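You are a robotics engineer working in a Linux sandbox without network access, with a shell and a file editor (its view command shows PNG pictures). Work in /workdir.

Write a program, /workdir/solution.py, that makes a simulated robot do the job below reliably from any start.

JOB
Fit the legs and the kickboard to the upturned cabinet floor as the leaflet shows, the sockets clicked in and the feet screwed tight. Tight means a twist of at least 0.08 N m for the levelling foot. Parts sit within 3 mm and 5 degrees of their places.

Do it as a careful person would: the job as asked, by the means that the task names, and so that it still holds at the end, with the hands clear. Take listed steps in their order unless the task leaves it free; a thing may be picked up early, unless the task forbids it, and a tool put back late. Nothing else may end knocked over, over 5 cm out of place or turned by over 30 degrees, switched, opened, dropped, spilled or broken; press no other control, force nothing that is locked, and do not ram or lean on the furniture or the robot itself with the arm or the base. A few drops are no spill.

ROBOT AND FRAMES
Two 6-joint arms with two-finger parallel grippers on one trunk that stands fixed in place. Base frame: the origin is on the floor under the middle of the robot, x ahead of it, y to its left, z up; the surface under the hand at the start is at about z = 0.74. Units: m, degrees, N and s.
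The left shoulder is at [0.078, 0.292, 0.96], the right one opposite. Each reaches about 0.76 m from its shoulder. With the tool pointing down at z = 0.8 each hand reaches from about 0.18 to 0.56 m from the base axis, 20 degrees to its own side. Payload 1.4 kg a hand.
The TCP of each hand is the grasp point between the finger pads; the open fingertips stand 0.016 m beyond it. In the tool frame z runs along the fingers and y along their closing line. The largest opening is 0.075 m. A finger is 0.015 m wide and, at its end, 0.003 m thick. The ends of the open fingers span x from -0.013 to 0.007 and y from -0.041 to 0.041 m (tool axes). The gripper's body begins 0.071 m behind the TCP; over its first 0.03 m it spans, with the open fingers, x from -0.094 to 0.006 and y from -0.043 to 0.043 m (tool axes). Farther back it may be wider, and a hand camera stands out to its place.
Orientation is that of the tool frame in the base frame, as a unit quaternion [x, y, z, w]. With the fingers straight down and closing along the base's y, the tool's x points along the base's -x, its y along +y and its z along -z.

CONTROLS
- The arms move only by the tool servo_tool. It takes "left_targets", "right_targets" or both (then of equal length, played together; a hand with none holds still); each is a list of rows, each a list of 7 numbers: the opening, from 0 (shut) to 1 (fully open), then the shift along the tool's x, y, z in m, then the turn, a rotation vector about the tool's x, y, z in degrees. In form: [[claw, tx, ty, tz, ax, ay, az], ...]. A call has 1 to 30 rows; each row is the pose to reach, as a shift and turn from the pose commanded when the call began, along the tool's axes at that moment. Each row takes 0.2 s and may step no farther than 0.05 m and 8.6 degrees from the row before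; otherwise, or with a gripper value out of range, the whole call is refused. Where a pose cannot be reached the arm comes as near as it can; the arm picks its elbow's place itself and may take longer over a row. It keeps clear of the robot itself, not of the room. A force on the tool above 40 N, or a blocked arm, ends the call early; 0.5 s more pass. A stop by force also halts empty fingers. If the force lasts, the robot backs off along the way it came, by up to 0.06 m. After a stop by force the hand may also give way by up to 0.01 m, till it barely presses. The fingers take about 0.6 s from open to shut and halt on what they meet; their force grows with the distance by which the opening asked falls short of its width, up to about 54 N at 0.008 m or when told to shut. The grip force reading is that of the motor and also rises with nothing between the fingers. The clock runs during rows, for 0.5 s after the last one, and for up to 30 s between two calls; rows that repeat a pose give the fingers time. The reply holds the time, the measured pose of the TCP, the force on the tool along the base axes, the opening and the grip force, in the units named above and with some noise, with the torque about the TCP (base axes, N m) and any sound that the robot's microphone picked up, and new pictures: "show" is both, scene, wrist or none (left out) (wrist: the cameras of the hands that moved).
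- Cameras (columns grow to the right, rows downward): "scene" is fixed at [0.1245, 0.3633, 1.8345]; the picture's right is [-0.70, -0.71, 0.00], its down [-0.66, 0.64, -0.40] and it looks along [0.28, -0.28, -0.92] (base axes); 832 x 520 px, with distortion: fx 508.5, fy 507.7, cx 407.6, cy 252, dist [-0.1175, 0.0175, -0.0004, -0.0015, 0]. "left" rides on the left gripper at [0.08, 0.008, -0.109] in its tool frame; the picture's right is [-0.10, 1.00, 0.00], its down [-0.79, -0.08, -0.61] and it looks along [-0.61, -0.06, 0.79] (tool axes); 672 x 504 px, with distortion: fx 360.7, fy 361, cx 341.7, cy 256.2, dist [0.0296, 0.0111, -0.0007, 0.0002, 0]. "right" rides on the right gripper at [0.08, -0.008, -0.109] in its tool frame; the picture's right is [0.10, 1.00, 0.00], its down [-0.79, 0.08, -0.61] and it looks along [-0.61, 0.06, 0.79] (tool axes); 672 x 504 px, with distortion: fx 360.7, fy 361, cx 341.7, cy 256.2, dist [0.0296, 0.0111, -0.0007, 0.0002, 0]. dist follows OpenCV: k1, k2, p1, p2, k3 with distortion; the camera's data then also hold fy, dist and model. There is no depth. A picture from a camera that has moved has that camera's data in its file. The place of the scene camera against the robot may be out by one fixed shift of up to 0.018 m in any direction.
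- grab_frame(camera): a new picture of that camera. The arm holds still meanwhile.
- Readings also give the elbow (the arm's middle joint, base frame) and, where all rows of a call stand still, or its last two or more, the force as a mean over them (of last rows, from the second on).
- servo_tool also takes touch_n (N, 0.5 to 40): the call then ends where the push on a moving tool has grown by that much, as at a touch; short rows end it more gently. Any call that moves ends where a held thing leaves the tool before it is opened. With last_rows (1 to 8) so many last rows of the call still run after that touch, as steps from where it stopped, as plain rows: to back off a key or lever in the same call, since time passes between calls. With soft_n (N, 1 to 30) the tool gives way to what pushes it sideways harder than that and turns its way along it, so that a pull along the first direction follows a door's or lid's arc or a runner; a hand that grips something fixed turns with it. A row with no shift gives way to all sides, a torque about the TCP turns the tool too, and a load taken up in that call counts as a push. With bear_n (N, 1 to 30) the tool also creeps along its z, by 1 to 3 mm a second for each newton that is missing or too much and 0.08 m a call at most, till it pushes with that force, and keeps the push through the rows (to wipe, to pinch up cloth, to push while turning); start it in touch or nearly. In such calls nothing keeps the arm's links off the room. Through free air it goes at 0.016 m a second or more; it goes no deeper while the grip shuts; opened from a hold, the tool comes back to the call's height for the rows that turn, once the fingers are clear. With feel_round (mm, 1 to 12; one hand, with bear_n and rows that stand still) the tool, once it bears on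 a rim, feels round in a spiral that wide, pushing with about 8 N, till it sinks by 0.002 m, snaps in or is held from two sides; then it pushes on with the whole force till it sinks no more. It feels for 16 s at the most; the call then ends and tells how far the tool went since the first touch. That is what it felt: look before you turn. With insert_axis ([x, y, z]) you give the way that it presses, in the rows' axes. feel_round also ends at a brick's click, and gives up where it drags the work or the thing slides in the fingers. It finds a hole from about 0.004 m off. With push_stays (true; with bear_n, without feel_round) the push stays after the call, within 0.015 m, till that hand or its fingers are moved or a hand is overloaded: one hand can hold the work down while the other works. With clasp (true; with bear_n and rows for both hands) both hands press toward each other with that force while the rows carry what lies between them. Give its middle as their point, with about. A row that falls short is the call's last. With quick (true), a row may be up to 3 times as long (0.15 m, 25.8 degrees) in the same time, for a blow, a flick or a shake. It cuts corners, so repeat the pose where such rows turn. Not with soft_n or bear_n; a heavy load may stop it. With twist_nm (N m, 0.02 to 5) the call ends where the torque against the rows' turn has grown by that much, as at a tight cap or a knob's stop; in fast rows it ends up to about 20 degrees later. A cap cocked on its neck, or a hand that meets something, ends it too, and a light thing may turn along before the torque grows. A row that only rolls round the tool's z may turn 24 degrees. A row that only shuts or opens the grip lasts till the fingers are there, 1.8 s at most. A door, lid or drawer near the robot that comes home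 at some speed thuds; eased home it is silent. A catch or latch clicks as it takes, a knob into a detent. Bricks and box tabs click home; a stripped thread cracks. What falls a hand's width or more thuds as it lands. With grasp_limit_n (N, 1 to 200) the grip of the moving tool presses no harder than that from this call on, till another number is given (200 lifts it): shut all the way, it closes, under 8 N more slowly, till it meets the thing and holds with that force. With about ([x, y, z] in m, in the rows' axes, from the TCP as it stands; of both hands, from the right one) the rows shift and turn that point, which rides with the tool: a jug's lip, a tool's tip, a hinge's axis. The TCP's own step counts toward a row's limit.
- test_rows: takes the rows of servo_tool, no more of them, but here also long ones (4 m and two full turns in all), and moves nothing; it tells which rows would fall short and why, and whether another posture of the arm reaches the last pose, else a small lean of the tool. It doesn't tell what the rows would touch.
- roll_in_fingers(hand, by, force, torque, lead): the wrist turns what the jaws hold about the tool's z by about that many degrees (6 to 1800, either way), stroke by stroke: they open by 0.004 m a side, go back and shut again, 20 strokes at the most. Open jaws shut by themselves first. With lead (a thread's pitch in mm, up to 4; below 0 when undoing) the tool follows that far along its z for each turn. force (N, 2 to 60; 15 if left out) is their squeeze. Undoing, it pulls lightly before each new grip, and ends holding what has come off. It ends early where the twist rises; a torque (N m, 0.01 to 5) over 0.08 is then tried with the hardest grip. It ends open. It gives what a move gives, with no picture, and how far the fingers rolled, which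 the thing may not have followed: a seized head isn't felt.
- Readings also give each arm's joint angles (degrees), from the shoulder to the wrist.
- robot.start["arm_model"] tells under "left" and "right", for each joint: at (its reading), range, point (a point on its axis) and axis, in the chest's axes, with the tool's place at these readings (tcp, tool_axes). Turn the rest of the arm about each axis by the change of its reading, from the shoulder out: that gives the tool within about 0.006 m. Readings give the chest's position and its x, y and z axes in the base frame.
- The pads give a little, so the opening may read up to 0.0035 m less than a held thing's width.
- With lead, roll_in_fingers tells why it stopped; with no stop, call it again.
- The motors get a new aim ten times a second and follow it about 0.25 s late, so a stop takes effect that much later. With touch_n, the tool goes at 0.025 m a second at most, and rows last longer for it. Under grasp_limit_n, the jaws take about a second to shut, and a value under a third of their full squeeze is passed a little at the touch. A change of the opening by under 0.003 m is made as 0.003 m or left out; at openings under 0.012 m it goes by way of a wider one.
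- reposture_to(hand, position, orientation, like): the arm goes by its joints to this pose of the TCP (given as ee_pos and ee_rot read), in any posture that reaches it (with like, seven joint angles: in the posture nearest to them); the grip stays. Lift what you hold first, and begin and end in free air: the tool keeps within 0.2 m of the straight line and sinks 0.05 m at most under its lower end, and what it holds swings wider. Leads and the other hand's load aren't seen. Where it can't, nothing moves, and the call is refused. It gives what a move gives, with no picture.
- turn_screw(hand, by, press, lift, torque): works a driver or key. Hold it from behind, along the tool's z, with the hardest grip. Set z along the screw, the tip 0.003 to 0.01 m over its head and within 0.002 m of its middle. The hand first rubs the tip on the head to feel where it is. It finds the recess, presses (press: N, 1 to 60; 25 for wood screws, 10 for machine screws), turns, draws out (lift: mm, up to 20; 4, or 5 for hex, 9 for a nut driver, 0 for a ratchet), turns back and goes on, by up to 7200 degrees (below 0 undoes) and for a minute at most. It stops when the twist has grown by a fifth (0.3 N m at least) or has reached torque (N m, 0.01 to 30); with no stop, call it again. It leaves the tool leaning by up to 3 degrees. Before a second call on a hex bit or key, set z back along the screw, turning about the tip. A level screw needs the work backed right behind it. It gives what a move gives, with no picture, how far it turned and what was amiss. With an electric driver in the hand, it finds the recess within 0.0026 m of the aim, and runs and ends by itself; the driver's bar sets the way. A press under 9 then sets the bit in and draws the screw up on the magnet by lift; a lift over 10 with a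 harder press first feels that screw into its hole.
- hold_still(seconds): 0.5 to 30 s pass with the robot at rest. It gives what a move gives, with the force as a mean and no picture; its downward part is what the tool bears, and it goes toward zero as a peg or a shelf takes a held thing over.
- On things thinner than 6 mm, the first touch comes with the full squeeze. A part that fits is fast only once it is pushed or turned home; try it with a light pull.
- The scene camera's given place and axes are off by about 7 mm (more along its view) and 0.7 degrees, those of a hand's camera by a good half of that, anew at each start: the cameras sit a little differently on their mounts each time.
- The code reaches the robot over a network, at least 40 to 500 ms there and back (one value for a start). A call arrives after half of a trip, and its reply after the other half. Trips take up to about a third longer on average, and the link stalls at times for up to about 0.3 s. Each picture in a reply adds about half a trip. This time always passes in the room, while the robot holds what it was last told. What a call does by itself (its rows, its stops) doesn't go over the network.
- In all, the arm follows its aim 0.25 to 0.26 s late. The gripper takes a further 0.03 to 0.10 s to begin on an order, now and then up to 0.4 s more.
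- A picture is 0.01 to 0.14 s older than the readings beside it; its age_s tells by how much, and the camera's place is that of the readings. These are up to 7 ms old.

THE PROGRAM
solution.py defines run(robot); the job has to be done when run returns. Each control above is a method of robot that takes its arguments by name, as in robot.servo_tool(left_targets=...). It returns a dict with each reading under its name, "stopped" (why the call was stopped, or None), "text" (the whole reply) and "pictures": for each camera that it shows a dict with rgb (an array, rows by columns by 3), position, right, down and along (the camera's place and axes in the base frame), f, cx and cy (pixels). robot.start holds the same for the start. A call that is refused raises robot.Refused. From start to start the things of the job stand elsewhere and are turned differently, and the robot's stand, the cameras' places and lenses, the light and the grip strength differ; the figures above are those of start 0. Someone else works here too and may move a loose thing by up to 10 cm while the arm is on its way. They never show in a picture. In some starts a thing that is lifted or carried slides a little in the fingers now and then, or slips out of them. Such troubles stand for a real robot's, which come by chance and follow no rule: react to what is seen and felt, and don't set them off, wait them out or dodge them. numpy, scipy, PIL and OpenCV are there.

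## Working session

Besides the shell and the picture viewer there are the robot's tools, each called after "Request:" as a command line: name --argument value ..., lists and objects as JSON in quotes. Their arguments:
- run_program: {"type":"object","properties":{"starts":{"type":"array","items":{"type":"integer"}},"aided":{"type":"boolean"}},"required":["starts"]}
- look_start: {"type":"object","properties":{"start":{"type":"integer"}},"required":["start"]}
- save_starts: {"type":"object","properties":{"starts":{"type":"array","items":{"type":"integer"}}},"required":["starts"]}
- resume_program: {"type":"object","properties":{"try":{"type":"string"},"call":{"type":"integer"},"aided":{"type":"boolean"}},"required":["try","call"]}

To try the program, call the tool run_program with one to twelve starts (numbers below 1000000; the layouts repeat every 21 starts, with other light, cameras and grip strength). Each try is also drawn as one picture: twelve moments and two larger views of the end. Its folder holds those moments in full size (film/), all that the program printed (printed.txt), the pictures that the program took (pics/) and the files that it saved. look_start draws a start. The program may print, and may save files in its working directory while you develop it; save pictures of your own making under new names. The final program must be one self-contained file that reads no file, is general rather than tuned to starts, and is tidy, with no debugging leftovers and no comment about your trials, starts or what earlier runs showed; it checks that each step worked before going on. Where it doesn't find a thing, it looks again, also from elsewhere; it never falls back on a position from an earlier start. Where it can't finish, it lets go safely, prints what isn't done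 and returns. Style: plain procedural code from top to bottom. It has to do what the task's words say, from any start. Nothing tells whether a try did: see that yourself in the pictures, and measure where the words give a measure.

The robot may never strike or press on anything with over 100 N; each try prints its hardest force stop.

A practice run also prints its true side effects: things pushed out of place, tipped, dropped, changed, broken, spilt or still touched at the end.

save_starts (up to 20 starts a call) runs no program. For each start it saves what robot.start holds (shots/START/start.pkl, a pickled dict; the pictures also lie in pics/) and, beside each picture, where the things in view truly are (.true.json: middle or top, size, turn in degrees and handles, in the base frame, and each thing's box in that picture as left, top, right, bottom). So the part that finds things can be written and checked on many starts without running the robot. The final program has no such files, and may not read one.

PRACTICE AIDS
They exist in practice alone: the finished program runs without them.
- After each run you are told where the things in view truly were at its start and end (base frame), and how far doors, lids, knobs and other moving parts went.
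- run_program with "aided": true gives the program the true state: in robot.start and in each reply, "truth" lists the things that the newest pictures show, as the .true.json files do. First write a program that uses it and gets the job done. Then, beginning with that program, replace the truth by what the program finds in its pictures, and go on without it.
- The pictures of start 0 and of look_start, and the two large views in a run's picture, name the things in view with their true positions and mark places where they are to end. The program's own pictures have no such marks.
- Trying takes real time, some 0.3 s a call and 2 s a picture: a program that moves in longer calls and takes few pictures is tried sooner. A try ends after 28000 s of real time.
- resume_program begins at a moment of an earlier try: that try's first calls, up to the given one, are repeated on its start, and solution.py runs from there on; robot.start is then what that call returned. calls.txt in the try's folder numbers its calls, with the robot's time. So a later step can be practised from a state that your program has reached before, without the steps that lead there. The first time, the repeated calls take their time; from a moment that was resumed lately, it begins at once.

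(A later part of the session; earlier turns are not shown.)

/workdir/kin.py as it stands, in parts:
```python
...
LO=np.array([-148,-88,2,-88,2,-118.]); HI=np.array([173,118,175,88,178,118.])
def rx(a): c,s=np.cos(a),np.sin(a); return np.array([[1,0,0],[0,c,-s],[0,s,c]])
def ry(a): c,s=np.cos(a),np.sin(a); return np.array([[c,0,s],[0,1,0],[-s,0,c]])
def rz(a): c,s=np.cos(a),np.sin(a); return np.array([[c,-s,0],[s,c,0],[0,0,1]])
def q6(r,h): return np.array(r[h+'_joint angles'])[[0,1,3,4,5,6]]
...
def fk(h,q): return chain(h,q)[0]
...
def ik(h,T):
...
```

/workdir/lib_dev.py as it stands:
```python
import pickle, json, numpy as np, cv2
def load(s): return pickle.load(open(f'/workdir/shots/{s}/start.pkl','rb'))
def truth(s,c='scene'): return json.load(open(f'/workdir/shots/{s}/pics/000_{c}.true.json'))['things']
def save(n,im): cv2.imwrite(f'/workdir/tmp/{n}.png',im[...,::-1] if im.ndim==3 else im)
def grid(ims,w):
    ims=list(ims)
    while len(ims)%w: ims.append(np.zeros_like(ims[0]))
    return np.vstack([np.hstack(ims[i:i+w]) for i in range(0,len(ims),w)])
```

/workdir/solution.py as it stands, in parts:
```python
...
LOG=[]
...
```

```bash
cd /workdir; python3 - <<'E'
from lib_dev import *
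from kin import *
L=pickle.load(open('runs/005_start0/log.pkl','rb'))
for n,k,r in L[12::3]:
    for h in ('left','right'):
        if h+'_targets' not in k: continue
        T=np.eye(4);T[:3,3]=r[h+'_ee_pos'];T[:3,:3]=Rot.from_quat(r[h+'_ee_rot']).as_matrix()
        print(h,q6(r,h),np.round(ik(h,T),1),np.round((fk(h,q6(r,h))-T)[:3,3]*1e3,1))
DOWN=np.diag([-1.,1,-1])
for pitch in (0,15,30,45,60):
  for z in (0.755,0.82,0.9,0.95,1.0):
    o=[]
    for yaw in (0,45,90):
        ok=[]
        for r in np.arange(0.1,0.9,0.005):
            T=np.eye(4);T[:3,3]=[0.06+r,0.3,z];T[:3,:3]=ry(-np.radians(pitch))@rz(np.radians(yaw))@DOWN
            q=ik('left',T)
            if q is not None and (q>LO+2).all() and (q<HI-2).all() and q[2]>28: ok.append(r)
        o.append('%.3f-%.3f'%(min(ok),max(ok)) if ok else '-')
    print(pitch,z,o)
E
```

```text
right [ 29.4  13.9 125.2  39.3  89.8 -19.3] [ 29.4  13.9 125.2  39.3  89.8 -19.3] [-0.2 -0.1 -0.1]
right [4.000e-01 5.900e+00 1.069e+02 6.820e+01 8.860e+01 1.000e-01] [  0.4   6.  106.8  68.3  88.6   0.2] [-0.4 -0.1 -0.2]
left [-2.  45.9 80.8 72.3 89.8 -1.6] [-2.  45.9 80.8 72.3 89.8 -1.7] [ 0.1  0.2 -0.1]
left [ -0.6   6.9 103.1  67.5  89.6  -1.2] [ -0.7   6.8 103.2  67.5  89.5  -1.3] [ 0.4 -0.2 -0.1]
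left [ -6.2   3.7 122.7  28.4  88.4  -6. ] [ -6.2   3.7 122.7  28.5  88.4  -6.1] [ 0.1 -0.  -0.2]
left [22.6 33.1 97.3 30.3 97.8 20.8] [22.6 33.1 97.2 30.4 97.7 20.8] [ 0.   0.1 -0.3]
0 0.755 ['0.100-0.485', '0.100-0.495', '0.100-0.525']
0 0.82 ['0.100-0.475', '0.100-0.490', '0.100-0.520']
0 0.9 ['0.100-0.445', '0.100-0.460', '0.100-0.490']
0 0.95 ['0.100-0.410', '0.100-0.420', '0.100-0.450']
0 1.0 ['0.110-0.335', '0.120-0.350', '0.150-0.380']
15 0.755 ['0.130-0.550', '0.135-0.560', '0.165-0.590']
15 0.82 ['0.100-0.540', '0.100-0.550', '0.100-0.580']
15 0.9 ['0.100-0.515', '0.100-0.530', '0.100-0.560']
15 0.95 ['0.100-0.495', '0.100-0.505', '0.100-0.540']
15 1.0 ['0.100-0.460', '0.100-0.475', '0.105-0.510']
30 0.755 ['0.195-0.610', '0.205-0.620', '0.230-0.650']
30 0.82 ['0.130-0.605', '0.150-0.615', '0.195-0.645']
30 0.9 ['0.100-0.585', '0.100-0.595', '0.100-0.625']
30 0.95 ['0.100-0.560', '0.100-0.575', '0.100-0.610']
30 1.0 ['0.100-0.535', '0.100-0.550', '0.110-0.585']
45 0.755 ['0.255-0.670', '0.260-0.675', '0.275-0.695']
45 0.82 ['0.230-0.665', '0.245-0.675', '0.275-0.695']
45 0.9 ['0.120-0.650', '0.100-0.660', '0.100-0.685']
45 0.95 ['0.100-0.630', '0.105-0.645', '0.120-0.670']
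45 1.0 ['0.100-0.610', '0.110-0.620', '0.130-0.655']
60 0.755 ['0.330-0.715', '0.345-0.720', '0.100-0.730']
60 0.82 ['0.300-0.715', '0.305-0.720', '0.100-0.735']
60 0.9 ['0.185-0.705', '0.125-0.715', '0.100-0.735']
60 0.95 ['0.160-0.695', '0.130-0.705', '0.140-0.725']
60 1.0 ['0.125-0.675', '0.135-0.685', '0.150-0.710']
```

```bash
cd /workdir; cat kin.py > base1.py; cat >> base1.py <<'E'
import pickle, time
DOWN=np.diag([-1.,1,-1])
S={}; LOG=[]; CMD={}
def TT(R,p): T=np.eye(4);T[:3,:3]=R;T[:3,3]=p;return T
def meas(h,r=None):
    r=r or S['r']; return TT(Rot.from_quat(r[h+'_ee_rot']).as_matrix(),r[h+'_ee_pos'])
def ori(yaw=0,pitch=0,roll=0): return rz(np.radians(yaw))@ry(-np.radians(pitch))@rx(np.radians(roll))@DOWN
def brief(h,r):
    ex={k:v for k,v in r.items() if not any(k.endswith(e) for e in ('_ee_pos','_ee_rot','_wrist_force','_mean force','_wrist_torque','_opening','_grasp_force','_joint angles','_elbow',' z of')) and k not in ('text','clock','truth','pictures','chest position','chest axes') and v is not None}
    M=meas(h,r); C=CMD[h]
    print(len(LOG)-1,r['clock'],h[0],r[h+'_ee_pos'],'err',np.round((M-C)[:3,3]*1e3,1),np.round(Rot.from_matrix(M[:3,:3]@C[:3,:3].T).as_rotvec(degrees=True),1),'F',r.get(h+'_mean force',r[h+'_wrist_force']),'T',r[h+'_wrist_torque'],'o',r[h+'_opening'],r[h+'_grasp_force'],ex or '')
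def call(name,h,cmd=None,**k):
    r=getattr(S['robot'],name)(**k)
    if 'clock' in r: S['r']=r
    if cmd is not None: CMD[h]=cmd
    LOG.append((name,k,r,dict(CMD)))
    if 'clock' in r: brief(h,r)
    return r
def rows_for(h,Ts,claw):
    I=np.linalg.inv(CMD[h]); out=[]
    for T in Ts:
        D=I@T; out.append([float(claw),*map(float,D[:3,3]),*map(float,Rot.from_matrix(D[:3,:3]).as_rotvec(degrees=True))])
    return out
def line(A,B,step=0.03,ang=6.5):
    d=B[:3,3]-A[:3,3]; a=Rot.from_matrix(A[:3,:3].T@B[:3,:3]).as_rotvec()
    n=int(max(1,np.ceil(np.linalg.norm(d)/step),np.ceil(np.degrees(np.linalg.norm(a))/ang)))
    return [TT(A[:3,:3]@Rot.from_rotvec(a*(i+1)/n).as_matrix(),A[:3,3]+d*(i+1)/n) for i in range(n)]
def jline(h,A,B):
    a,b=ik(h,A),ik(h,B); n=1
    while True:
        Ts=[fk(h,a+(b-a)*(i+1)/n) for i in range(n)]
        if all(len(line(x,y,0.04,7.5))==1 for x,y in zip([A]+Ts,Ts)): return Ts
        n+=1
def play(h,Ts,claw=1,**k):
    while len(Ts)>30:
        call('servo_tool',h,Ts[19],**{h+'_targets':rows_for(h,Ts[:20],claw)}); Ts=Ts[20:]
    return call('servo_tool',h,Ts[-1],**{h+'_targets':rows_for(h,Ts,claw)},**k)
def go(h,T,claw=1,settle=2,step=0.03,joint=False,**k):
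    return play(h,(jline(h,CMD[h],T) if joint else line(CMD[h],T,step))+[T]*settle,claw,**k)
def ok(h,T,m=4):
    q=ik(h,T); return q is not None and (q>LO+m).all() and (q<HI-m).all() and q[2]>30
def look(h,pt,yaw,pitch,dist,up=0.0,roll=0):
    R=ori(yaw,pitch,roll)
    cam=np.array([0.08,0.008*(1 if h=='left' else -1),-0.109]); al=np.array([-0.61,-0.06*(1 if h=='left' else -1),0.79]); dn=np.array([-0.79,0,-0.61])
    d=al-up*dn; d/=np.linalg.norm(d)
    return TT(R,np.array(pt)-R@(cam+d*dist))
def run(robot):
    S['robot']=robot; S['r']=robot.start
    for h in ('left','right'): CMD[h]=meas(h)
    LOG.append(('start',{},robot.start,dict(CMD)))
    try: main(robot)
    finally: pickle.dump(LOG,open('log.pkl','wb'))
E
cat base1.py > solution.py; cat >> solution.py <<'E'
def main(robot):
    fl=[t for t in robot.start['truth'] if t['name']=='cabinet floor'][0]['centre']
    rng=np.random.default_rng(1)
    park={'left':TT(ori(40),[0.25,0.5,0.97]),'right':TT(ori(-40),[0.25,-0.5,0.97])}
    for h in park: go(h,park[h],joint=True)
    for h,sg in (('left',1),('right',-1)):
        n=0
        while n<24:
            T=look(h,[fl[0]+rng.uniform(-.05,.05),fl[1]+rng.uniform(-.1,.1),0.756],-30*sg+rng.uniform(-100,100),rng.uniform(-10,35),rng.uniform(.25,.4),rng.uniform(0,.4),rng.uniform(-20,20))
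            if not ok(h,T) or T[2,3]<0.92: continue
            if min(x[2,3] for x in jline(h,CMD[h],T))<0.91: continue
            go(h,T,joint=True,show='wrist',claw=[1,0.5,0][n%3]); n+=1
        go(h,park[h],joint=True)
    call('grab_frame','left',camera='scene')
E
```

```text
(no output)
```

Request:
run_program --starts '[11,15,3]' --aided true

```text
start 11: the program ran to its end; ended at 171 s after 53 calls; force stops 0; side effects: none; picture: runs/006_start11/film.png
truly, at the start (base frame, m): cabinet floor middle [0.339, -0.006, 0.748], turned -88.0 degrees; cabinet leg middle [0.59, 0.279, 0.787], turned -59.0 degrees; cabinet leg middle [0.432, 0.317, 0.787], turned 66.0 degrees; cabinet leg middle [0.333, 0.432, 0.787], turned 78.0 degrees; cabinet leg middle [0.585, 0.064, 0.787], turned -92.0 degrees; plinth clip middle [0.271, -0.256, 0.748], turned -80.0 degrees; plinth clip middle [0.23, -0.349, 0.748], turned -92.0 degrees; green kickboard middle [0.509, 0.03, 0.803], turned -90.0 degrees; leg socket middle [0.292, 0.323, 0.759], turned -129.0 degrees; levelling foot middle [0.211, -0.085, 0.772], turned -124.0 degrees; leg socket middle [0.432, 0.417, 0.759], turned 121.0 degrees; levelling foot middle [0.308, -0.395, 0.772], turned -17.0 degrees; leg socket middle [0.576, 0.386, 0.759], turned 74.0 degrees; levelling foot middle [0.388, -0.406, 0.772], turned -8.0 degrees; leg socket middle [0.224, 0.471, 0.759], turned -31.0 degrees; levelling foot middle [0.58, -0.29, 0.772], turned 157.0 degrees
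truly, at the end (base frame, m): cabinet floor middle [0.339, -0.006, 0.748], turned -88.0 degrees; cabinet leg middle [0.59, 0.279, 0.787], turned -59.0 degrees; cabinet leg middle [0.432, 0.317, 0.787], turned 66.0 degrees; cabinet leg middle [0.333, 0.432, 0.787], turned 78.0 degrees; cabinet leg middle [0.585, 0.064, 0.787], turned -92.0 degrees; plinth clip middle [0.271, -0.256, 0.748], turned -80.0 degrees; plinth clip middle [0.23, -0.349, 0.748], turned -92.0 degrees; green kickboard middle [0.509, 0.03, 0.803], turned -90.0 degrees; levelling foot middle [0.211, -0.085, 0.772], turned -124.0 degrees; leg socket middle [0.432, 0.417, 0.759], turned 121.0 degrees; levelling foot middle [0.308, -0.395, 0.772], turned -17.0 degrees; leg socket middle [0.576, 0.386, 0.759], turned 74.0 degrees; levelling foot middle [0.388, -0.406, 0.772], turned -8.0 degrees; levelling foot middle [0.58, -0.29, 0.772], turned 157.0 degrees
 [0.3374, -0.0094, 0.9644] err [ 0.3  0.5 -7.2] [-1.2  1.7  1.2] F [4.15, 5.44, 1.94] T [-0.04, 0.09, 0.08] o 0.0745 0.0 
35 105.4 r [0.377, -0.2226, 0.9239] err [-1.1 -2.5 -5.1] [-1.6  1.5 -1. ] F [6.2, 1.24, 1.01] T [-0.06, 0.08, -0.08] o 0.0376 0.1 
36 110.6 r [0.2659, -0.0, 0.9993] err [ -1.    0.8 -13.7] [-0.6  1.6  0.7] F [0.94, -0.34, -3.54] T [0.13, 0.01, 0.11] o 0.0 46.0 
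37 115.0 r [0.3341, 0.0122, 0.9468] err [-0.7 -0.1  4.6] [ 0.2 -1.5 -0.9] F [-7.45, -5.74, -2.62] T [0.0, -0.13, -0.09] o 0.075 0.2 
38 117.3 r [0.3105, 0.0041, 0.9203] err [-1.2 -1.7 -9.5] [-1.4  2.3  0.9] F [5.02, 6.54, 1.31] T [0.0, 0.12, 0.08] o 0.0381 0.1 
39 119.9 r [0.287, -0.0502, 0.9274] err [ 8.   3.4 -7.5] [-0.5 -0.7 -1.5] F [4.11, 5.13, 0.36] T [0.01, -0.13, -0.1] o 0.0 45.4 
40 121.9 r [0.3304, -0.1009, 0.9622] err [ 1.6 -3.8  3.3] [ 0.2 -1.6 -1. ] F [-5.35, -4.65, -2.38] T [-0.03, -0.14, -0.06] o 0.075 0.2 
41 125.1 r [0.4084, -0.0725, 0.9124] err [ -3.   -1.8 -10.2] [-0.5  2.3 -1.3] F [5.87, 4.05, 0.39] T [-0.01, 0.16, -0.04] o 0.0379 0.0 
42 128.6 r [0.3813, -0.0611, 0.9736] err [ 0.6 -0.8  4.7] [-0.1 -2.3  1.1] F [-7.57, -3.27, -3.34] T [-0.03, -0.12, 0.01] o 0.0 46.2 
43 131.5 r [0.2847, -0.1065, 0.9743] err [-1.2 -1.3 -4.4] [-0.6  1.9  0.8] F [4.56, 3.28, 2.38] T [0.0, 0.14, 0.08] o 0.075 0.0 
44 134.3 r [0.2569, 0.0256, 0.9207] err [-6.9 -8.3  0.1] [-1.1  1.5  0.7] F [-1.82, -5.72, -1.39] T [-0.08, 0.13, 0.09] o 0.0381 0.1 
45 138.9 r [0.2929, 0.0062, 0.931] err [ 3.  -2.8  5.2] [ 1.1 -1.6 -1.5] F [-2.31, -7.62, -1.58] T [0.04, -0.09, -0.08] o 0.0 46.2 
46 144.7 r [0.3453, 0.0677, 0.9535] err [-1.2 -1.3  5.3] [ 0.  -1.7  1.1] F [-6.21, -5.83, -2.79] T [0.04, -0.13, 0.06] o 0.075 0.1 
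47 149.3 r [0.2947, 0.0245, 0.926] err [ 3.3 -1.3  5.9] [ 0.7 -1.5 -1.4] F [-5.36, -7.66, -2.58] T [0.04, -0.07, -0.1] o 0.0381 0.0 
48 152.1 r [0.2953, -0.0803, 0.9472] err [-4.   3.4 -2. ] [-0.4  1.9 -0. ] F [2.49, 3.76, 1.86] T [0.01, 0.13, -0.04] o 0.0 46.3 
49 157.2 r [0.2687, -0.0682, 0.9885] err [-2.2 -2.4 -0.4] [-0.3 -1.5  1.6] F [-5.35, -3.18, -2.95] T [-0.01, -0.14, 0.06] o 0.075 0.1 
50 162.8 r [0.3567, -0.0615, 0.9654] err [ 0.6 -1.1 -1.1] [ 0.1  1.2 -1.3] F [4.11, 2.28, 2.23] T [-0.04, 0.13, -0.09] o 0.0371 0.0 
51 166.4 r [0.2356, -0.1235, 0.9703] err [ 5.1  6.2 -1. ] [0.9 0.8 0.8] F [3.92, 3.66, 1.34] T [0.08, 0.03, 0.06] o 0.0 45.6 
52 170.2 r [0.2475, -0.5012, 0.9703] err [-2.5 -1.2  0.3] [-1.2 -0.  -1. ] F [-4.23, 4.01, -2.83] T [-0.13, 0.05, -0.05] o 0.075 0.0

start 15: the program ran to its end; ended at 160 s after 53 calls; force stops 0; side effects: none; picture: runs/006_start15/film.png
truly, at the start (base frame, m): cabinet floor middle [0.38, -0.02, 0.748], turned -90.0 degrees; cabinet leg middle [0.629, -0.021, 0.787], turned 70.0 degrees; cabinet leg middle [0.592, 0.344, 0.787], turned -159.0 degrees; cabinet leg middle [0.256, 0.42, 0.787], turned -42.0 degrees; cabinet leg middle [0.491, 0.209, 0.787], turned 106.0 degrees; plinth clip middle [0.268, -0.256, 0.748], turned -116.0 degrees; plinth clip middle [0.352, -0.273, 0.748], turned 69.0 degrees; green kickboard middle [0.559, -0.02, 0.803], turned -90.0 degrees; leg socket middle [0.414, 0.445, 0.759], turned 65.0 degrees; levelling foot middle [0.627, -0.398, 0.772], turned -70.0 degrees; leg socket middle [0.398, 0.263, 0.759], turned -90.0 degrees; levelling foot middle [0.6, -0.31, 0.759], turned 74.0 degrees; leg socket middle [0.31, 0.275, 0.759], turned 160.0 degrees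; levelling foot middle [0.456, -0.234, 0.772], turned -94.0 degrees; leg socket middle [0.631, 0.197, 0.759], turned 47.0 degrees; levelling foot middle [0.345, -0.465, 0.772], turned -97.0 degrees
truly, at the end (base frame, m): cabinet floor middle [0.38, -0.02, 0.748], turned -90.0 degrees; cabinet leg middle [0.629, -0.021, 0.787], turned 70.0 degrees; cabinet leg middle [0.592, 0.344, 0.787], turned -159.0 degrees; cabinet leg middle [0.256, 0.42, 0.787], turned -42.0 degrees; cabinet leg middle [0.491, 0.209, 0.787], turned 106.0 degrees; plinth clip middle [0.268, -0.256, 0.748], turned -116.0 degrees; plinth clip middle [0.352, -0.273, 0.748], turned 69.0 degrees; green kickboard middle [0.559, -0.02, 0.803], turned -90.0 degrees; leg socket middle [0.414, 0.445, 0.759], turned 65.0 degrees; levelling foot middle [0.627, -0.398, 0.772], turned -70.0 degrees; leg socket middle [0.398, 0.263, 0.759], turned -90.0 degrees; levelling foot middle [0.6, -0.31, 0.759], turned 74.0 degrees; leg socket middle [0.31, 0.275, 0.759], turned 160.0 degrees; levelling foot middle [0.456, -0.234, 0.772], turned -94.0 degrees; leg socket middle [0.631, 0.197, 0.759], turned 47.0 degrees; levelling foot middle [0.345, -0.465, 0.772], turned -97.0 degrees
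5 
34 95.5 r [0.3091, -0.0151, 0.9979] err [  1.2  -0.3 -15.1] [-0.6  2.   0.5] F [1.27, -0.22, -3.06] T [0.12, -0.05, 0.08] o 0.0749 0.0 
35 99.0 r [0.3469, -0.0144, 0.9343] err [-5.8 -6.2  4.5] [ 0.6  1.3 -1.3] F [-4.43, -6.28, -1.79] T [0.03, 0.13, -0.09] o 0.0371 0.2 
36 101.4 r [0.3278, -0.0667, 0.9274] err [ 7.8  0.9 -7.5] [-0.8 -0.8 -1.2] F [5.42, 5.39, 0.26] T [0.0, -0.1, -0.07] o 0.0 38.4 
37 104.0 r [0.4516, -0.0866, 0.9238] err [-0.8 -1.9  1.2] [-1.   0.1 -0.8] F [2.83, 2.7, 1.33] T [-0.1, 0.04, -0.1] o 0.0745 0.2 
38 107.4 r [0.422, -0.0735, 0.9741] err [0.3 0.8 5.2] [-0.3 -2.1  1. ] F [-8.54, -3.25, -3.48] T [-0.01, -0.12, 0.07] o 0.0374 0.1 
39 110.0 r [0.3258, -0.119, 0.9735] err [-1.1  0.2 -5.2] [0.  2.1 0.5] F [5.42, 2.51, 1.96] T [0.01, 0.13, 0.04] o 0.0 38.9 
40 112.5 r [0.303, 0.0203, 0.9319] err [-1.8  0.4 11.3] [1.3 0.4 0.7] F [0.18, -0.59, 2.44] T [-0.04, 0.11, 0.11] o 0.0749 0.2 
41 116.9 r [0.3356, -0.0087, 0.9317] err [ 4.7 -3.7  5.9] [ 0.8 -1.5 -1.3] F [-2.9, -6.99, -1.62] T [0.07, -0.1, -0.05] o 0.0381 0.0 
42 122.5 r [0.3861, 0.0546, 0.9531] err [-1.4 -0.4  4.9] [-0.  -1.8  0.9] F [-7.0, -4.7, -2.46] T [0.01, -0.13, 0.03] o 0.0 38.4 
43 126.9 r [0.3366, 0.0099, 0.926] err [ 4.2 -1.9  5.9] [ 0.9 -1.  -1.4] F [-6.25, -7.25, -2.78] T [0.05, -0.09, -0.07] o 0.0749 0.0 
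44 129.4 r [0.3373, -0.0947, 0.9459] err [-3.   3.  -3.3] [-0.7  1.5 -0.4] F [2.91, 3.97, 1.6] T [-0.05, 0.09, -0.07] o 0.0371 0.0 
45 134.5 r [0.3098, -0.0813, 0.9888] err [-2.1 -1.5 -0.1] [-0.3 -1.3  1.3] F [-6.28, -2.41, -2.97] T [-0.04, -0.11, 0.04] o 0.0 38.8 
46 139.8 r [0.3991, -0.0798, 0.9613] err [ 2.  -5.4 -5.2] [-1.5  1.3 -1.5] F [5.33, 2.9, 2.19] T [-0.06, 0.04, -0.08] o 0.0745 0.0 
47 143.2 r [0.2756, -0.1389, 0.9669] err [ 4.1  4.8 -4.4] [0.9 0.7 0.3] F [4.8, 3.14, 1.35] T [0.13, 0.05, 0.06] o 0.0378 0.1 
48 146.4 r [0.3245, -0.0914, 0.9894] err [-0.8 -2.4  0.2] [-0.3 -1.3  1.2] F [-5.54, -1.83, -2.85] T [-0.03, -0.11, 0.07] o 0.0 38.9 
49 149.6 r [0.2566, -0.1531, 0.9224] err [-1.3  0.6 -2.5] [ 0.1  1.9 -1.1] F [4.7, 2.05, 1.16] T [0.04, 0.14, -0.08] o 0.0749 0.0 
50 153.4 r [0.3199, -0.0911, 0.9602] err [-2.7 -1.9 -1.9] [-0.7 -1.4  1. ] F [-5.26, -1.77, -2.21] T [-0.04, -0.14, 0.01] o 0.0371 0.1 
51 156.2 r [0.235, -0.0766, 0.9346] err [-0.4  1.  -2.6] [-0.3  1.7 -1.1] F [4.24, 3.54, 1.21] T [0.03, 0.09, 0.0] o 0.0 38.3 
52 159.7 r [0.2461, -0.5034, 0.9701] err [-3.9 -3.4  0.1] [-1.3  0.4 -0.6] F [-3.9, 3.8, -2.37] T [-0.12, 0.0, -0.04] o 0.0749 0.0

start 3: the program ran to its end; ended at 153 s after 53 calls; force stops 0; side effects: none; picture: runs/006_start3/film.png
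truly, at the start (base frame, m): cabinet floor middle [0.43, 0.08, 0.748], turned -90.0 degrees; cabinet leg middle [0.688, 0.168, 0.787], turned 151.0 degrees; cabinet leg middle [0.681, 0.384, 0.787], turned 151.0 degrees; cabinet leg middle [0.358, 0.543, 0.787], turned 21.0 degrees; cabinet leg middle [0.401, 0.426, 0.787], turned -60.0 degrees; plinth clip middle [0.369, -0.245, 0.748], turned 7.0 degrees; plinth clip middle [0.284, -0.206, 0.748], turned -36.0 degrees; green kickboard middle [0.609, 0.08, 0.803], turned -90.0 degrees; leg socket middle [0.5, 0.549, 0.759], turned 121.0 degrees; levelling foot middle [0.484, -0.125, 0.772], turned 51.0 degrees; leg socket middle [0.397, 0.334, 0.759], turned -59.0 degrees; levelling foot middle [0.69, -0.094, 0.772], turned -87.0 degrees; leg socket middle [0.72, 0.25, 0.759], turned 175.0 degrees; levelling foot middle [0.475, -0.365, 0.772], turned -132.0 degrees; leg socket middle [0.328, 0.445, 0.759], turned 8.0 degrees; levelling foot middle [0.656, -0.285, 0.772], turned -75.0 degrees
truly, at the end (base frame, m): cabinet floor middle [0.43, 0.08, 0.748], turned -90.0 degrees; cabinet leg middle [0.688, 0.168, 0.787], turned 151.0 degrees; cabinet leg middle [0.681, 0.384, 0.787], turned 151.0 degrees; cabinet leg middle [0.358, 0.543, 0.787], turned 21.0 degrees; cabinet leg middle [0.401, 0.426, 0.787], turned -60.0 degrees; plinth clip middle [0.369, -0.245, 0.748], turned 7.0 degrees; plinth clip middle [0.284, -0.206, 0.748], turned -36.0 degrees; green kickboard middle [0.609, 0.08, 0.803], turned -90.0 degrees; leg socket middle [0.5, 0.549, 0.759], turned 121.0 degrees; levelling foot middle [0.484, -0.125, 0.772], turned 51.0 degrees; leg socket middle [0.397, 0.334, 0.759], turned -59.0 degrees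; levelling foot middle [0.69, -0.094, 0.772], turned -87.0 degrees; leg socket middle [0.72, 0.25, 0.759], turned 175.0 degrees; levelling foot middle [0.475, -0.365, 0.772], turned -132.0 degrees; leg socket middle [0.328, 0.445, 0.759], turned 8.0 degrees; levelling foot middle [0.656, -0.285, 0.772], turned -75.0 degrees
.09] o 0.0 45.3 
34 97.8 r [0.4956, 0.0184, 0.9297] err [-6.8  3.1  7.1] [ 0.9  0.5 -0.3] F [-5.56, -3.89, -0.8] T [-0.01, 0.12, -0.05] o 0.0748 0.1 
35 101.8 r [0.3844, -0.0158, 0.968] err [  7.5   3.4 -10.7] [0.2 0.7 0.8] F [8.58, 6.91, 3.03] T [0.1, -0.05, 0.07] o 0.0378 0.0 
36 104.2 r [0.3489, 0.1152, 0.9284] err [-5.9 -4.7  7.8] [-0.4  1.   0.9] F [-4.75, -8.95, -2.4] T [-0.11, 0.13, 0.11] o 0.0 45.3 
37 108.6 r [0.3887, 0.0024, 0.9408] err [-1.6  0.1 -8.4] [-1.9  1.1 -1. ] F [5.2, 6.39, 1.6] T [-0.12, 0.04, -0.11] o 0.075 0.1 
38 110.2 r [0.4468, 0.0259, 0.9734] err [-0.3  0.3  6.9] [ 0.2 -1.1 -0.9] F [-7.58, -6.1, -3.83] T [0.03, -0.11, -0.09] o 0.037 0.0 
39 113.4 r [0.3268, -0.0378, 0.961] err [  5.3   5.9 -10.3] [0.1 0.8 0.8] F [6.03, 6.31, 1.95] T [0.1, -0.02, 0.05] o 0.0 45.3 
40 114.8 r [0.3065, -0.0543, 0.9189] err [-1.4 -0.6 -6. ] [-1.9  0.8 -0.7] F [4.54, 5.61, 0.56] T [-0.12, 0.01, -0.07] o 0.075 0.1 
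41 118.4 r [0.3698, 0.0092, 0.9656] err [-2.8 -1.6  3.5] [-0.2 -1.5  1.1] F [-6.97, -4.39, -2.87] T [-0.08, -0.15, 0.04] o 0.037 0.0 
42 121.0 r [0.288, 0.0276, 0.941] err [2.6 5.2 3.8] [ 1.5  0.2 -1.2] F [2.33, 2.78, 1.94] T [0.08, 0.05, -0.07] o 0.0 45.1 
43 124.0 r [0.3959, 0.0175, 0.9425] err [-6.9 -6.6 -0.1] [-1.4  0.1  1. ] F [-6.31, -4.9, -1.83] T [-0.12, -0.01, 0.08] o 0.075 0.0 
44 129.4 r [0.3919, -0.0694, 0.9279] err [-2.1 -0.3 -9.3] [-1.9  1.4 -0.8] F [6.21, 5.0, 1.03] T [-0.13, 0.06, -0.1] o 0.037 0.0 
45 131.0 r [0.4497, -0.158, 0.9228] err [-3.1  2.2 -9.8] [ 0.1  2.5 -0.4] F [6.82, 3.36, 1.28] T [0.01, 0.16, -0.03] o 0.0 45.4 
46 133.0 r [0.3723, -0.0178, 0.9412] err [-2.8  1.5  4.5] [1.3 0.2 1.4] F [-4.63, -6.23, -2.53] T [0.11, 0.02, 0.08] o 0.075 0.0 
47 136.8 r [0.3365, 0.0679, 0.9719] err [ 0.1 -0.4  5.5] [ 0.4 -2.   1.2] F [-7.06, -7.35, -3.76] T [0.01, -0.12, 0.0] o 0.038 0.0 
48 139.4 r [0.357, -0.1342, 0.9336] err [-0.8 -0.9 -4.9] [-1.6  1.4 -0.7] F [5.39, 2.83, 1.4] T [-0.12, 0.06, -0.09] o 0.0 45.6 
49 142.7 r [0.3732, 0.0017, 0.9769] err [-0.9 -0.2  3.3] [ 1.4 -0.5  0.9] F [-7.14, -7.43, -4.0] T [0.1, -0.01, 0.06] o 0.075 0.1 
50 145.5 r [0.3903, -0.0378, 0.9627] err [ -1.9  -0.1 -10.3] [-2.1  1.4 -0.5] F [7.02, 6.36, 3.09] T [-0.07, 0.05, -0.09] o 0.038 0.0 
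51 148.7 r [0.3665, 0.0067, 0.9514] err [-0.4 -1.9  4.9] [0.6 0.4 1.1] F [2.8, 1.81, 2.65] T [-0.02, 0.08, 0.08] o 0.0 45.5 
52 153.3 r [0.2537, -0.5085, 0.9641] err [ 3.7 -8.5 -5.9] [-0.9  0.2 -0.6] F [4.51, -4.35, 1.35] T [-0.12, -0.02, -0.05] o 0.0748 0.2
```

```bash
ls /workdir/runs
```

```text
002_start1
004_start0
005_start0
006_start11
006_start15
006_start3
```

```bash
cd /workdir; ls -la --time-style=full-iso runs/006_start*/log.pkl runs/006_start*/printed.txt; cat > an1.py <<'E'
from lib_dev import *
from kin import *
from scipy.optimize import least_squares
from scipy import ndimage as ndi
def Kof(p): return np.array([[p['f'],0,p['cx']],[0,p['fy'],p['cy']],[0,0,1]])
def camT(p):
    T=np.eye(4); R=np.array([p['right'],p['down'],p['along']]).T; U,_,V=np.linalg.svd(R); T[:3,:3]=U@V; T[:3,3]=p['position']; return T
def holes(rgb):
    g=rgb.astype(np.float32).mean(2)
    bg=cv2.morphologyEx(g,cv2.MORPH_CLOSE,cv2.getStructuringElement(cv2.MORPH_ELLIPSE,(31,31)))
    m=(g<0.6*bg)
    n,lab,st,ce=cv2.connectedComponentsWithStats(m.astype(np.uint8))
    out=[]
    for i in range(1,n):
        x,y,w,h,a=st[i]
        if a<12 or a>600 or x<5 or y<5 or x+w>667 or y+h>499: continue
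        sl=(slice(y-4,y+h+4),slice(x-4,x+w+4)); mm=(lab[sl]==i).astype(np.uint8)
        ring=(cv2.dilate(mm,np.ones((9,9)))>0)&~(cv2.dilate(mm,np.ones((5,5)))>0)
        gr=g[sl][ring]
        if gr.min()<0.8*np.median(gr): continue
        c=rgb[sl][ring].mean(0)
        ys,xs=np.nonzero(mm); C=np.cov(xs,ys)+np.eye(2)/12
        if a/(4*np.pi*np.sqrt(np.linalg.det(C)))<0.93: continue
        inner=cv2.erode(mm,np.ones((3,3)))>0
        if not inner.any(): continue
        hi=np.median(gr); lo=np.percentile(g[sl][inner],80)
        wgt=np.clip((hi*0.95-g[sl])/(hi*0.95-lo),0,1)*(cv2.dilate(mm,np.ones((5,5)))>0)
        yy,xx=np.mgrid[sl]; out.append([(wgt*xx).sum()/wgt.sum(),(wgt*yy).sum()/wgt.sum(),wgt.sum(),c[2]/c[0]])
    return np.array(out).reshape(-1,4)
def onplane(p,T,uv,z):
    x=cv2.undistortPoints(np.array(uv,float).reshape(-1,1,2),Kof(p),p['dist'])[:,0]
    d=np.c_[x,np.ones(len(x))]@T[:3,:3].T
    return T[:3,3]+d*((z-T[2,3])/d[:,2:])
def proj(p,T,X):
    Y=(np.array(X)-T[:3,3])@T[:3,:3]
    return cv2.projectPoints(Y,np.zeros(3),np.zeros(3),Kof(p),p['dist'])[0][:,0]
if __name__=='__main__':
  for s in (3,4,7,15,16,1):
    p=load(s)['pictures']['scene']; H=holes(p['rgb'][:504,:672]); f=[t for t in truth(s) if t['name']=='cabinet floor'][0]
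    X=(onplane(p,camT(p),H[:,:2],0.756)-f['centre'])@rz(np.radians(f['yaw']))
    X=X[(abs(X[:,0])<.17)&(abs(X[:,1])<.12)]
    print(s,np.round(X[np.lexsort(np.round(X[:,:2].T/.02))][:,:2]*1e3).astype(int).tolist())
E
python3 an1.py
```

```text
-rw-r--r-- 1 agent agent 53709598 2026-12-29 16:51:51.047065345 +0000 runs/006_start11/log.pkl
-rw-r--r-- 1 agent agent     6779 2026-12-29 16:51:49.619065293 +0000 runs/006_start11/printed.txt
-rw-r--r-- 1 agent agent 53709487 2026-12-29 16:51:38.611064891 +0000 runs/006_start15/log.pkl
-rw-r--r-- 1 agent agent     6777 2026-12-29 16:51:37.559064852 +0000 runs/006_start15/printed.txt
-rw-r--r-- 1 agent agent 53707773 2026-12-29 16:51:34.571064743 +0000 runs/006_start3/log.pkl
-rw-r--r-- 1 agent agent     6743 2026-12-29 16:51:32.987589008 +0000 runs/006_start3/printed.txt
3 []
4 []
7 []
15 []
16 []
1 []
```

```bash
cd /workdir; df -h . | tail -1; python3 - <<'E'
from an1 import *
L=pickle.load(open('runs/006_start11/log.pkl','rb'))
f=[t for t in L[0][2]['truth'] if t['name']=='cabinet floor'][0]
ims=[]
for n,k,r,c in L[3:]:
    for h,p in r['pictures'].items():
        if h=='scene': continue
        H=holes(p['rgb']); im=p['rgb'].copy()
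        for u,v,a,b in H: cv2.circle(im,(int(u),int(v)),9,(255,0,0),1)
        ims.append(im)
        if len(H)>11:
            X=(onplane(p,camT(p),H[:,:2],0.756)-f['centre'])@rz(np.radians(f['yaw']))
            print(h,np.round(X[:,:2]*1e3).astype(int).tolist())
save('a',cv2.resize(grid(ims[::4],4),None,fx=.7,fy=.7,interpolation=cv2.INTER_AREA))
E
```

```text
/dev/vda        252G  1.9G   80G   3% /
left [[140, -47], [99, -49], [259, 103], [136, 43], [-91, -100], [95, 41], [-131, -102], [134, 85], [-93, -59], [93, 83], [-134, -62], [-139, 28], [385, 818], [-1010, 1074]]
left [[135, -88], [133, -48], [93, -50], [-95, -100], [253, 90], [-136, -102], [128, 38], [338, 177], [88, 36], [-97, -60], [126, 78], [-138, -62], [252, 177], [86, 76], [-102, 27], [-142, 25], [-144, 65], [380, 647]]
left [[-145, -54], [-149, 35], [-151, 76], [-103, -93], [-105, -52], [-109, 37], [-111, 78], [81, 85], [83, 45], [122, 87], [123, 46], [260, 178], [258, 88], [344, 87]]
left [[-142, -103], [-101, -101], [130, -90], [-144, -62], [-103, -60], [89, -52], [129, -50], [-148, 28], [85, 36], [125, 37], [83, 76], [123, 77], [249, 172]]
left [[136, -44], [-95, -95], [95, -46], [-135, -97], [-97, -55], [-138, -57], [133, 45], [92, 44], [131, 87], [-102, 35], [90, 85], [-142, 33], [-104, 76], [-145, 75], [259, 192]]
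left [[131, -44], [91, -46], [-97, -95], [-137, -97], [-99, -55], [-140, -57], [127, 44], [87, 42], [125, 84], [85, 82], [-104, 33], [-144, 31], [-106, 74], [-146, 72], [-689, 328]]
left [[-155, 79], [-116, 81], [-153, 39], [-114, 41], [-109, -45], [65, 91], [68, 52], [239, 167], [318, 168], [241, 83], [320, 84], [494, -586]]
left [[-110, 38], [-146, -53], [-144, -93], [-106, -51], [-104, -91], [78, 88], [80, 48], [117, 90], [119, 50], [255, 174], [255, 85], [340, 174], [338, 85], [567, -270]]
left [[-146, -60], [-112, 71], [-144, -101], [-110, 31], [-106, -57], [-104, -98], [71, 81], [78, -44], [109, 83], [118, -80], [243, 153], [321, 153], [1224, -305]]
left [[-113, 65], [81, -52], [122, -89], [120, -50], [76, 34], [73, 74], [114, 36], [112, 75], [244, 71], [242, 156], [326, 72], [323, 156]]
right [[-138, 50], [-183, 100], [-137, 94], [101, -107], [63, -63], [102, -67], [65, 26], [104, 21], [66, 66], [105, 61], [223, 57], [228, 141], [303, 125], [897, 178]]
right [[101, -116], [-139, -99], [102, -76], [-185, -96], [63, -73], [-138, -56], [-184, -52], [293, 32], [103, 9], [65, 13], [104, 48], [-135, 37], [-181, 43], [297, 111], [223, 128], [-134, 80], [-180, 86]]
right [[108, -100], [109, -60], [112, 28], [113, 69], [68, -59], [70, 30], [71, 71], [-141, -55], [-140, 39], [-188, -54], [-139, 82], [-187, 41], [-186, 85], [-277, 505]]
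right [[113, 72], [113, 31], [71, 72], [71, 31], [111, -57], [70, -59], [110, -97], [-146, 73], [-145, -67], [-194, -68], [-145, -110], [-194, -113]]
right [[105, -56], [301, 55], [63, -54], [219, 66], [-147, -88], [107, 34], [308, 142], [65, 37], [-147, -44], [108, 75], [226, 155], [-195, -41], [66, 79], [-146, 52], [-194, 56], [-170, 440]]
right [[60, -73], [97, -76], [-175, 42], [-130, 37], [-174, 86], [-129, 80], [62, 13], [98, 8], [63, 52], [99, 47], [219, 43], [288, 30], [224, 126], [293, 109]]
right [[-177, 53], [-131, 50], [-175, 97], [107, -98], [68, -55], [-130, 94], [108, -57], [71, 35], [112, 32], [73, 77], [113, 74], [229, 62], [237, 149], [317, 137]]
right [[300, 48], [306, 133], [104, -104], [217, 60], [106, -63], [64, -60], [108, 26], [109, 67], [66, 30], [67, 71], [-150, -91], [-149, -48], [-198, -89], [-147, 48], [-197, -45], [-195, 52]]
```

View /workdir/tmp/a.png

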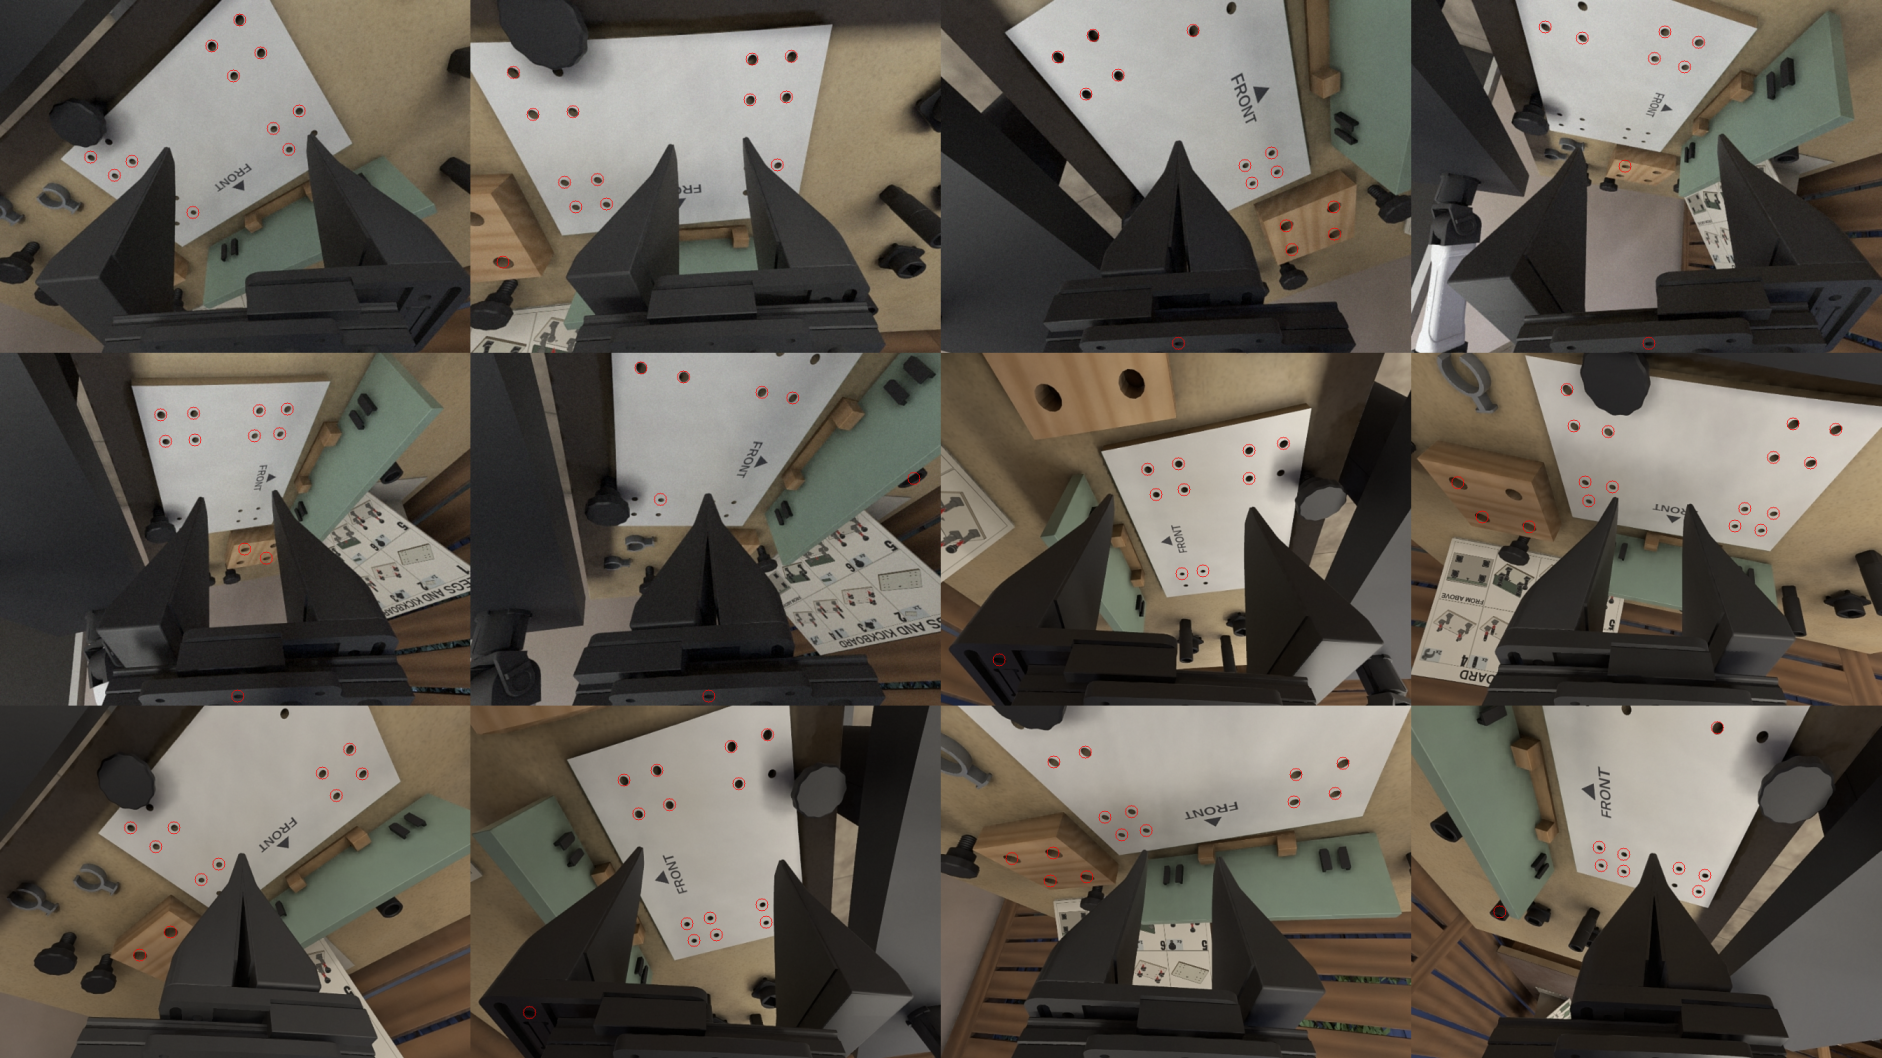

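```bash
cd /workdir; cat > an2.py <<'E'
from an1 import *
def se3(x):
    T=np.eye(4);T[:3,:3]=Rot.from_rotvec(x[3:6]).as_matrix();T[:3,3]=x[:3];return T
def lg(T): return np.r_[T[:3,3],Rot.from_matrix(T[:3,:3]).as_rotvec()]
def meas(h,r):
    T=np.eye(4);T[:3,:3]=Rot.from_quat(r[h+'_ee_rot']).as_matrix();T[:3,3]=r[h+'_ee_pos'];return T
def pat(g): return np.array([[sx*(g[0]+dx),y+dy,0] for sx in(-1,1) for y in (g[1],g[2]) for dx in(-.02,.02) for dy in(-.02,.02)])
if __name__=='__main__':
  D=[]
  for s in (11,15,3):
    L=pickle.load(open(f'runs/006_start{s}/log.pkl','rb'))
    f=[t for t in L[0][2]['truth'] if t['name']=='cabinet floor'][0]
    F=np.eye(4);F[:3,:3]=rz(np.radians(f['yaw']));F[:3,3]=f['centre'];F[2,3]=.756
    X=pat([.115,-.075,.055])@F[:3,:3].T+F[:3,3]
    for h in ('left','right'):
        V=[(r,r['pictures'][h],holes(r['pictures'][h]['rgb'])[:,:2],c[h]) for n,k,r,c in L[3:] if h in r['pictures']]
        def res(x):
            o=[]
            for r,p,H,c in V:
                if len(H)==0: continue
                M=meas(h,r); U=proj(p,M@se3(x)@np.linalg.inv(M)@camT(p),X); d=H[:,None]-U[None]; j=np.argmin((d**2).sum(2),1); o.append(d[np.arange(len(H)),j].ravel())
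            return np.concatenate(o)
        best=None
        for a in (-.07,0,.07):
            for b in (-.07,0,.07):
                z=least_squares(res,np.r_[0,0,0,a,b,0],loss='cauchy',f_scale=6,x_scale=.01,max_nfev=25)
                if best is None or z.cost<best.cost: best=z
        print(s,h,np.round(best.x[:3]*1e3,1),np.round(np.degrees(best.x[3:]),2),np.median(abs(best.fun)))
        for r,p,H,c in V:
            M=meas(h,r); T=M@se3(best.x)@np.linalg.inv(M)@camT(p)
            for th in (14,5,2):
                if len(H)<7: break
                U=proj(p,T,X); d=np.linalg.norm(H[:,None]-U[None],axis=2); j=d.argmin(1); m=d.min(1)<th
                if m.sum()<7: break
                z=least_squares(lambda x:(proj(p,T@se3(x),X[j[m]])-H[m]).ravel(),np.zeros(6),loss='soft_l1',x_scale=.01); T=T@se3(z.x)
            else: D.append(dict(s=s,h=h,r={k:v for k,v in r.items() if k!='pictures'},p=p,uv=H[m],j=j[m],T=T,F=F,c=c,rms=np.sqrt(np.mean(z.fun**2))))
  print(len(D),np.median([d['rms'] for d in D]))
  pickle.dump(D,open('tmp/cal.pkl','wb'))
E
python3 an2.py
```

```text
11 left [-11.5   1.    1.5] [ 1.11 -0.48  3.19] 5.304785927913471
11 right [  9.2  35.9 -27.1] [10.6   4.9  -0.29] 11.28268032863528
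15 left [-14.1  -0.6  -8.4] [-2.42  3.5   3.  ] 4.560171220157073
15 right [ 5.1 -3.2  1.9] [-0.13  0.14  1.24] 1.7907370062362844
3 left [  7.1 -12.3  -3.7] [-3.   -0.92 -2.83] 4.401791399569753
3 right [ 0.9 10.  -4.2] [ 3.77  1.08 -0.3 ] 4.3296178168841735
106 0.5070676599807111
```

```bash
cd /workdir; cat > an3.py <<'E'
from an2 import *
D=pickle.load(open('tmp/cal.pkl','rb'))
def fitall(g):
    o=[]
    for d in D:
        X=pat(g)@d['F'][:3,:3].T+d['F'][:3,3]
        z=least_squares(lambda x:(proj(d['p'],d['T']@se3(x),X[d['j']])-d['uv']).ravel(),np.zeros(6),x_scale=.01,method='lm'); d['T']=d['T']@se3(z.x); o.append(z.fun); d['rms']=np.sqrt(np.mean(z.fun**2))
    return np.concatenate(o)
z=least_squares(lambda g:fitall([g[0],-.01-g[1]/2,-.01+g[1]/2]),[.115,.13],diff_step=1e-3,loss='soft_l1',f_scale=.3,max_nfev=6); print(z.x,np.median([d['rms'] for d in D]))
fitall([z.x[0],-.01-z.x[1]/2,-.01+z.x[1]/2])
pickle.dump(D,open('tmp/cal2.pkl','wb'))
# rectified floor
d=max(D,key=lambda d:len(d['j']))
ims=[]
for d in sorted(D,key=lambda d:-len(d['j']))[:4]:
    yy,xx=np.mgrid[-140:140:.5,-190:190:.5]/1e3
    U=proj(d['p'],d['T'],np.c_[xx.ravel(),-yy.ravel(),0*xx.ravel()]@d['F'][:3,:3].T+d['F'][:3,3]).reshape(*xx.shape,2).astype(np.float32)
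    im=cv2.remap(d['p']['rgb'],U[...,0],U[...,1],cv2.INTER_LINEAR); g=im[...,2].astype(float)
    for nm,pr,c in (('L',g[200:400,20:60].mean(0),20),('R',g[200:400,700:740].mean(0),700),('T',g[15:65,60:200].mean(1),15),('B',g[495:545,200:500].mean(1),495)):
        dd=np.abs(np.diff(pr)); i=dd.argmax(); w=dd[max(i-3,0):i+4]; e=(np.arange(max(i-3,0),max(i-3,0)+len(w))@w/w.sum()+.5+c)/2
        print(nm,round(e-190 if nm in 'LR' else 140-e,1),end=' ')
    print(); ims.append(im)
save('a',grid(ims,2))
E
python3 an3.py
```

```text
[0.11492062 0.12698996] 0.052763537622891196
L -169.9 R 169.9 T 121.8 B -118.5 
L -169.9 R 170.1 T 121.8 B -118.5 
L -170.2 R 169.9 T 121.7 B -118.7 
L -170.1 R 170.0 T 121.8 B -118.4 
```

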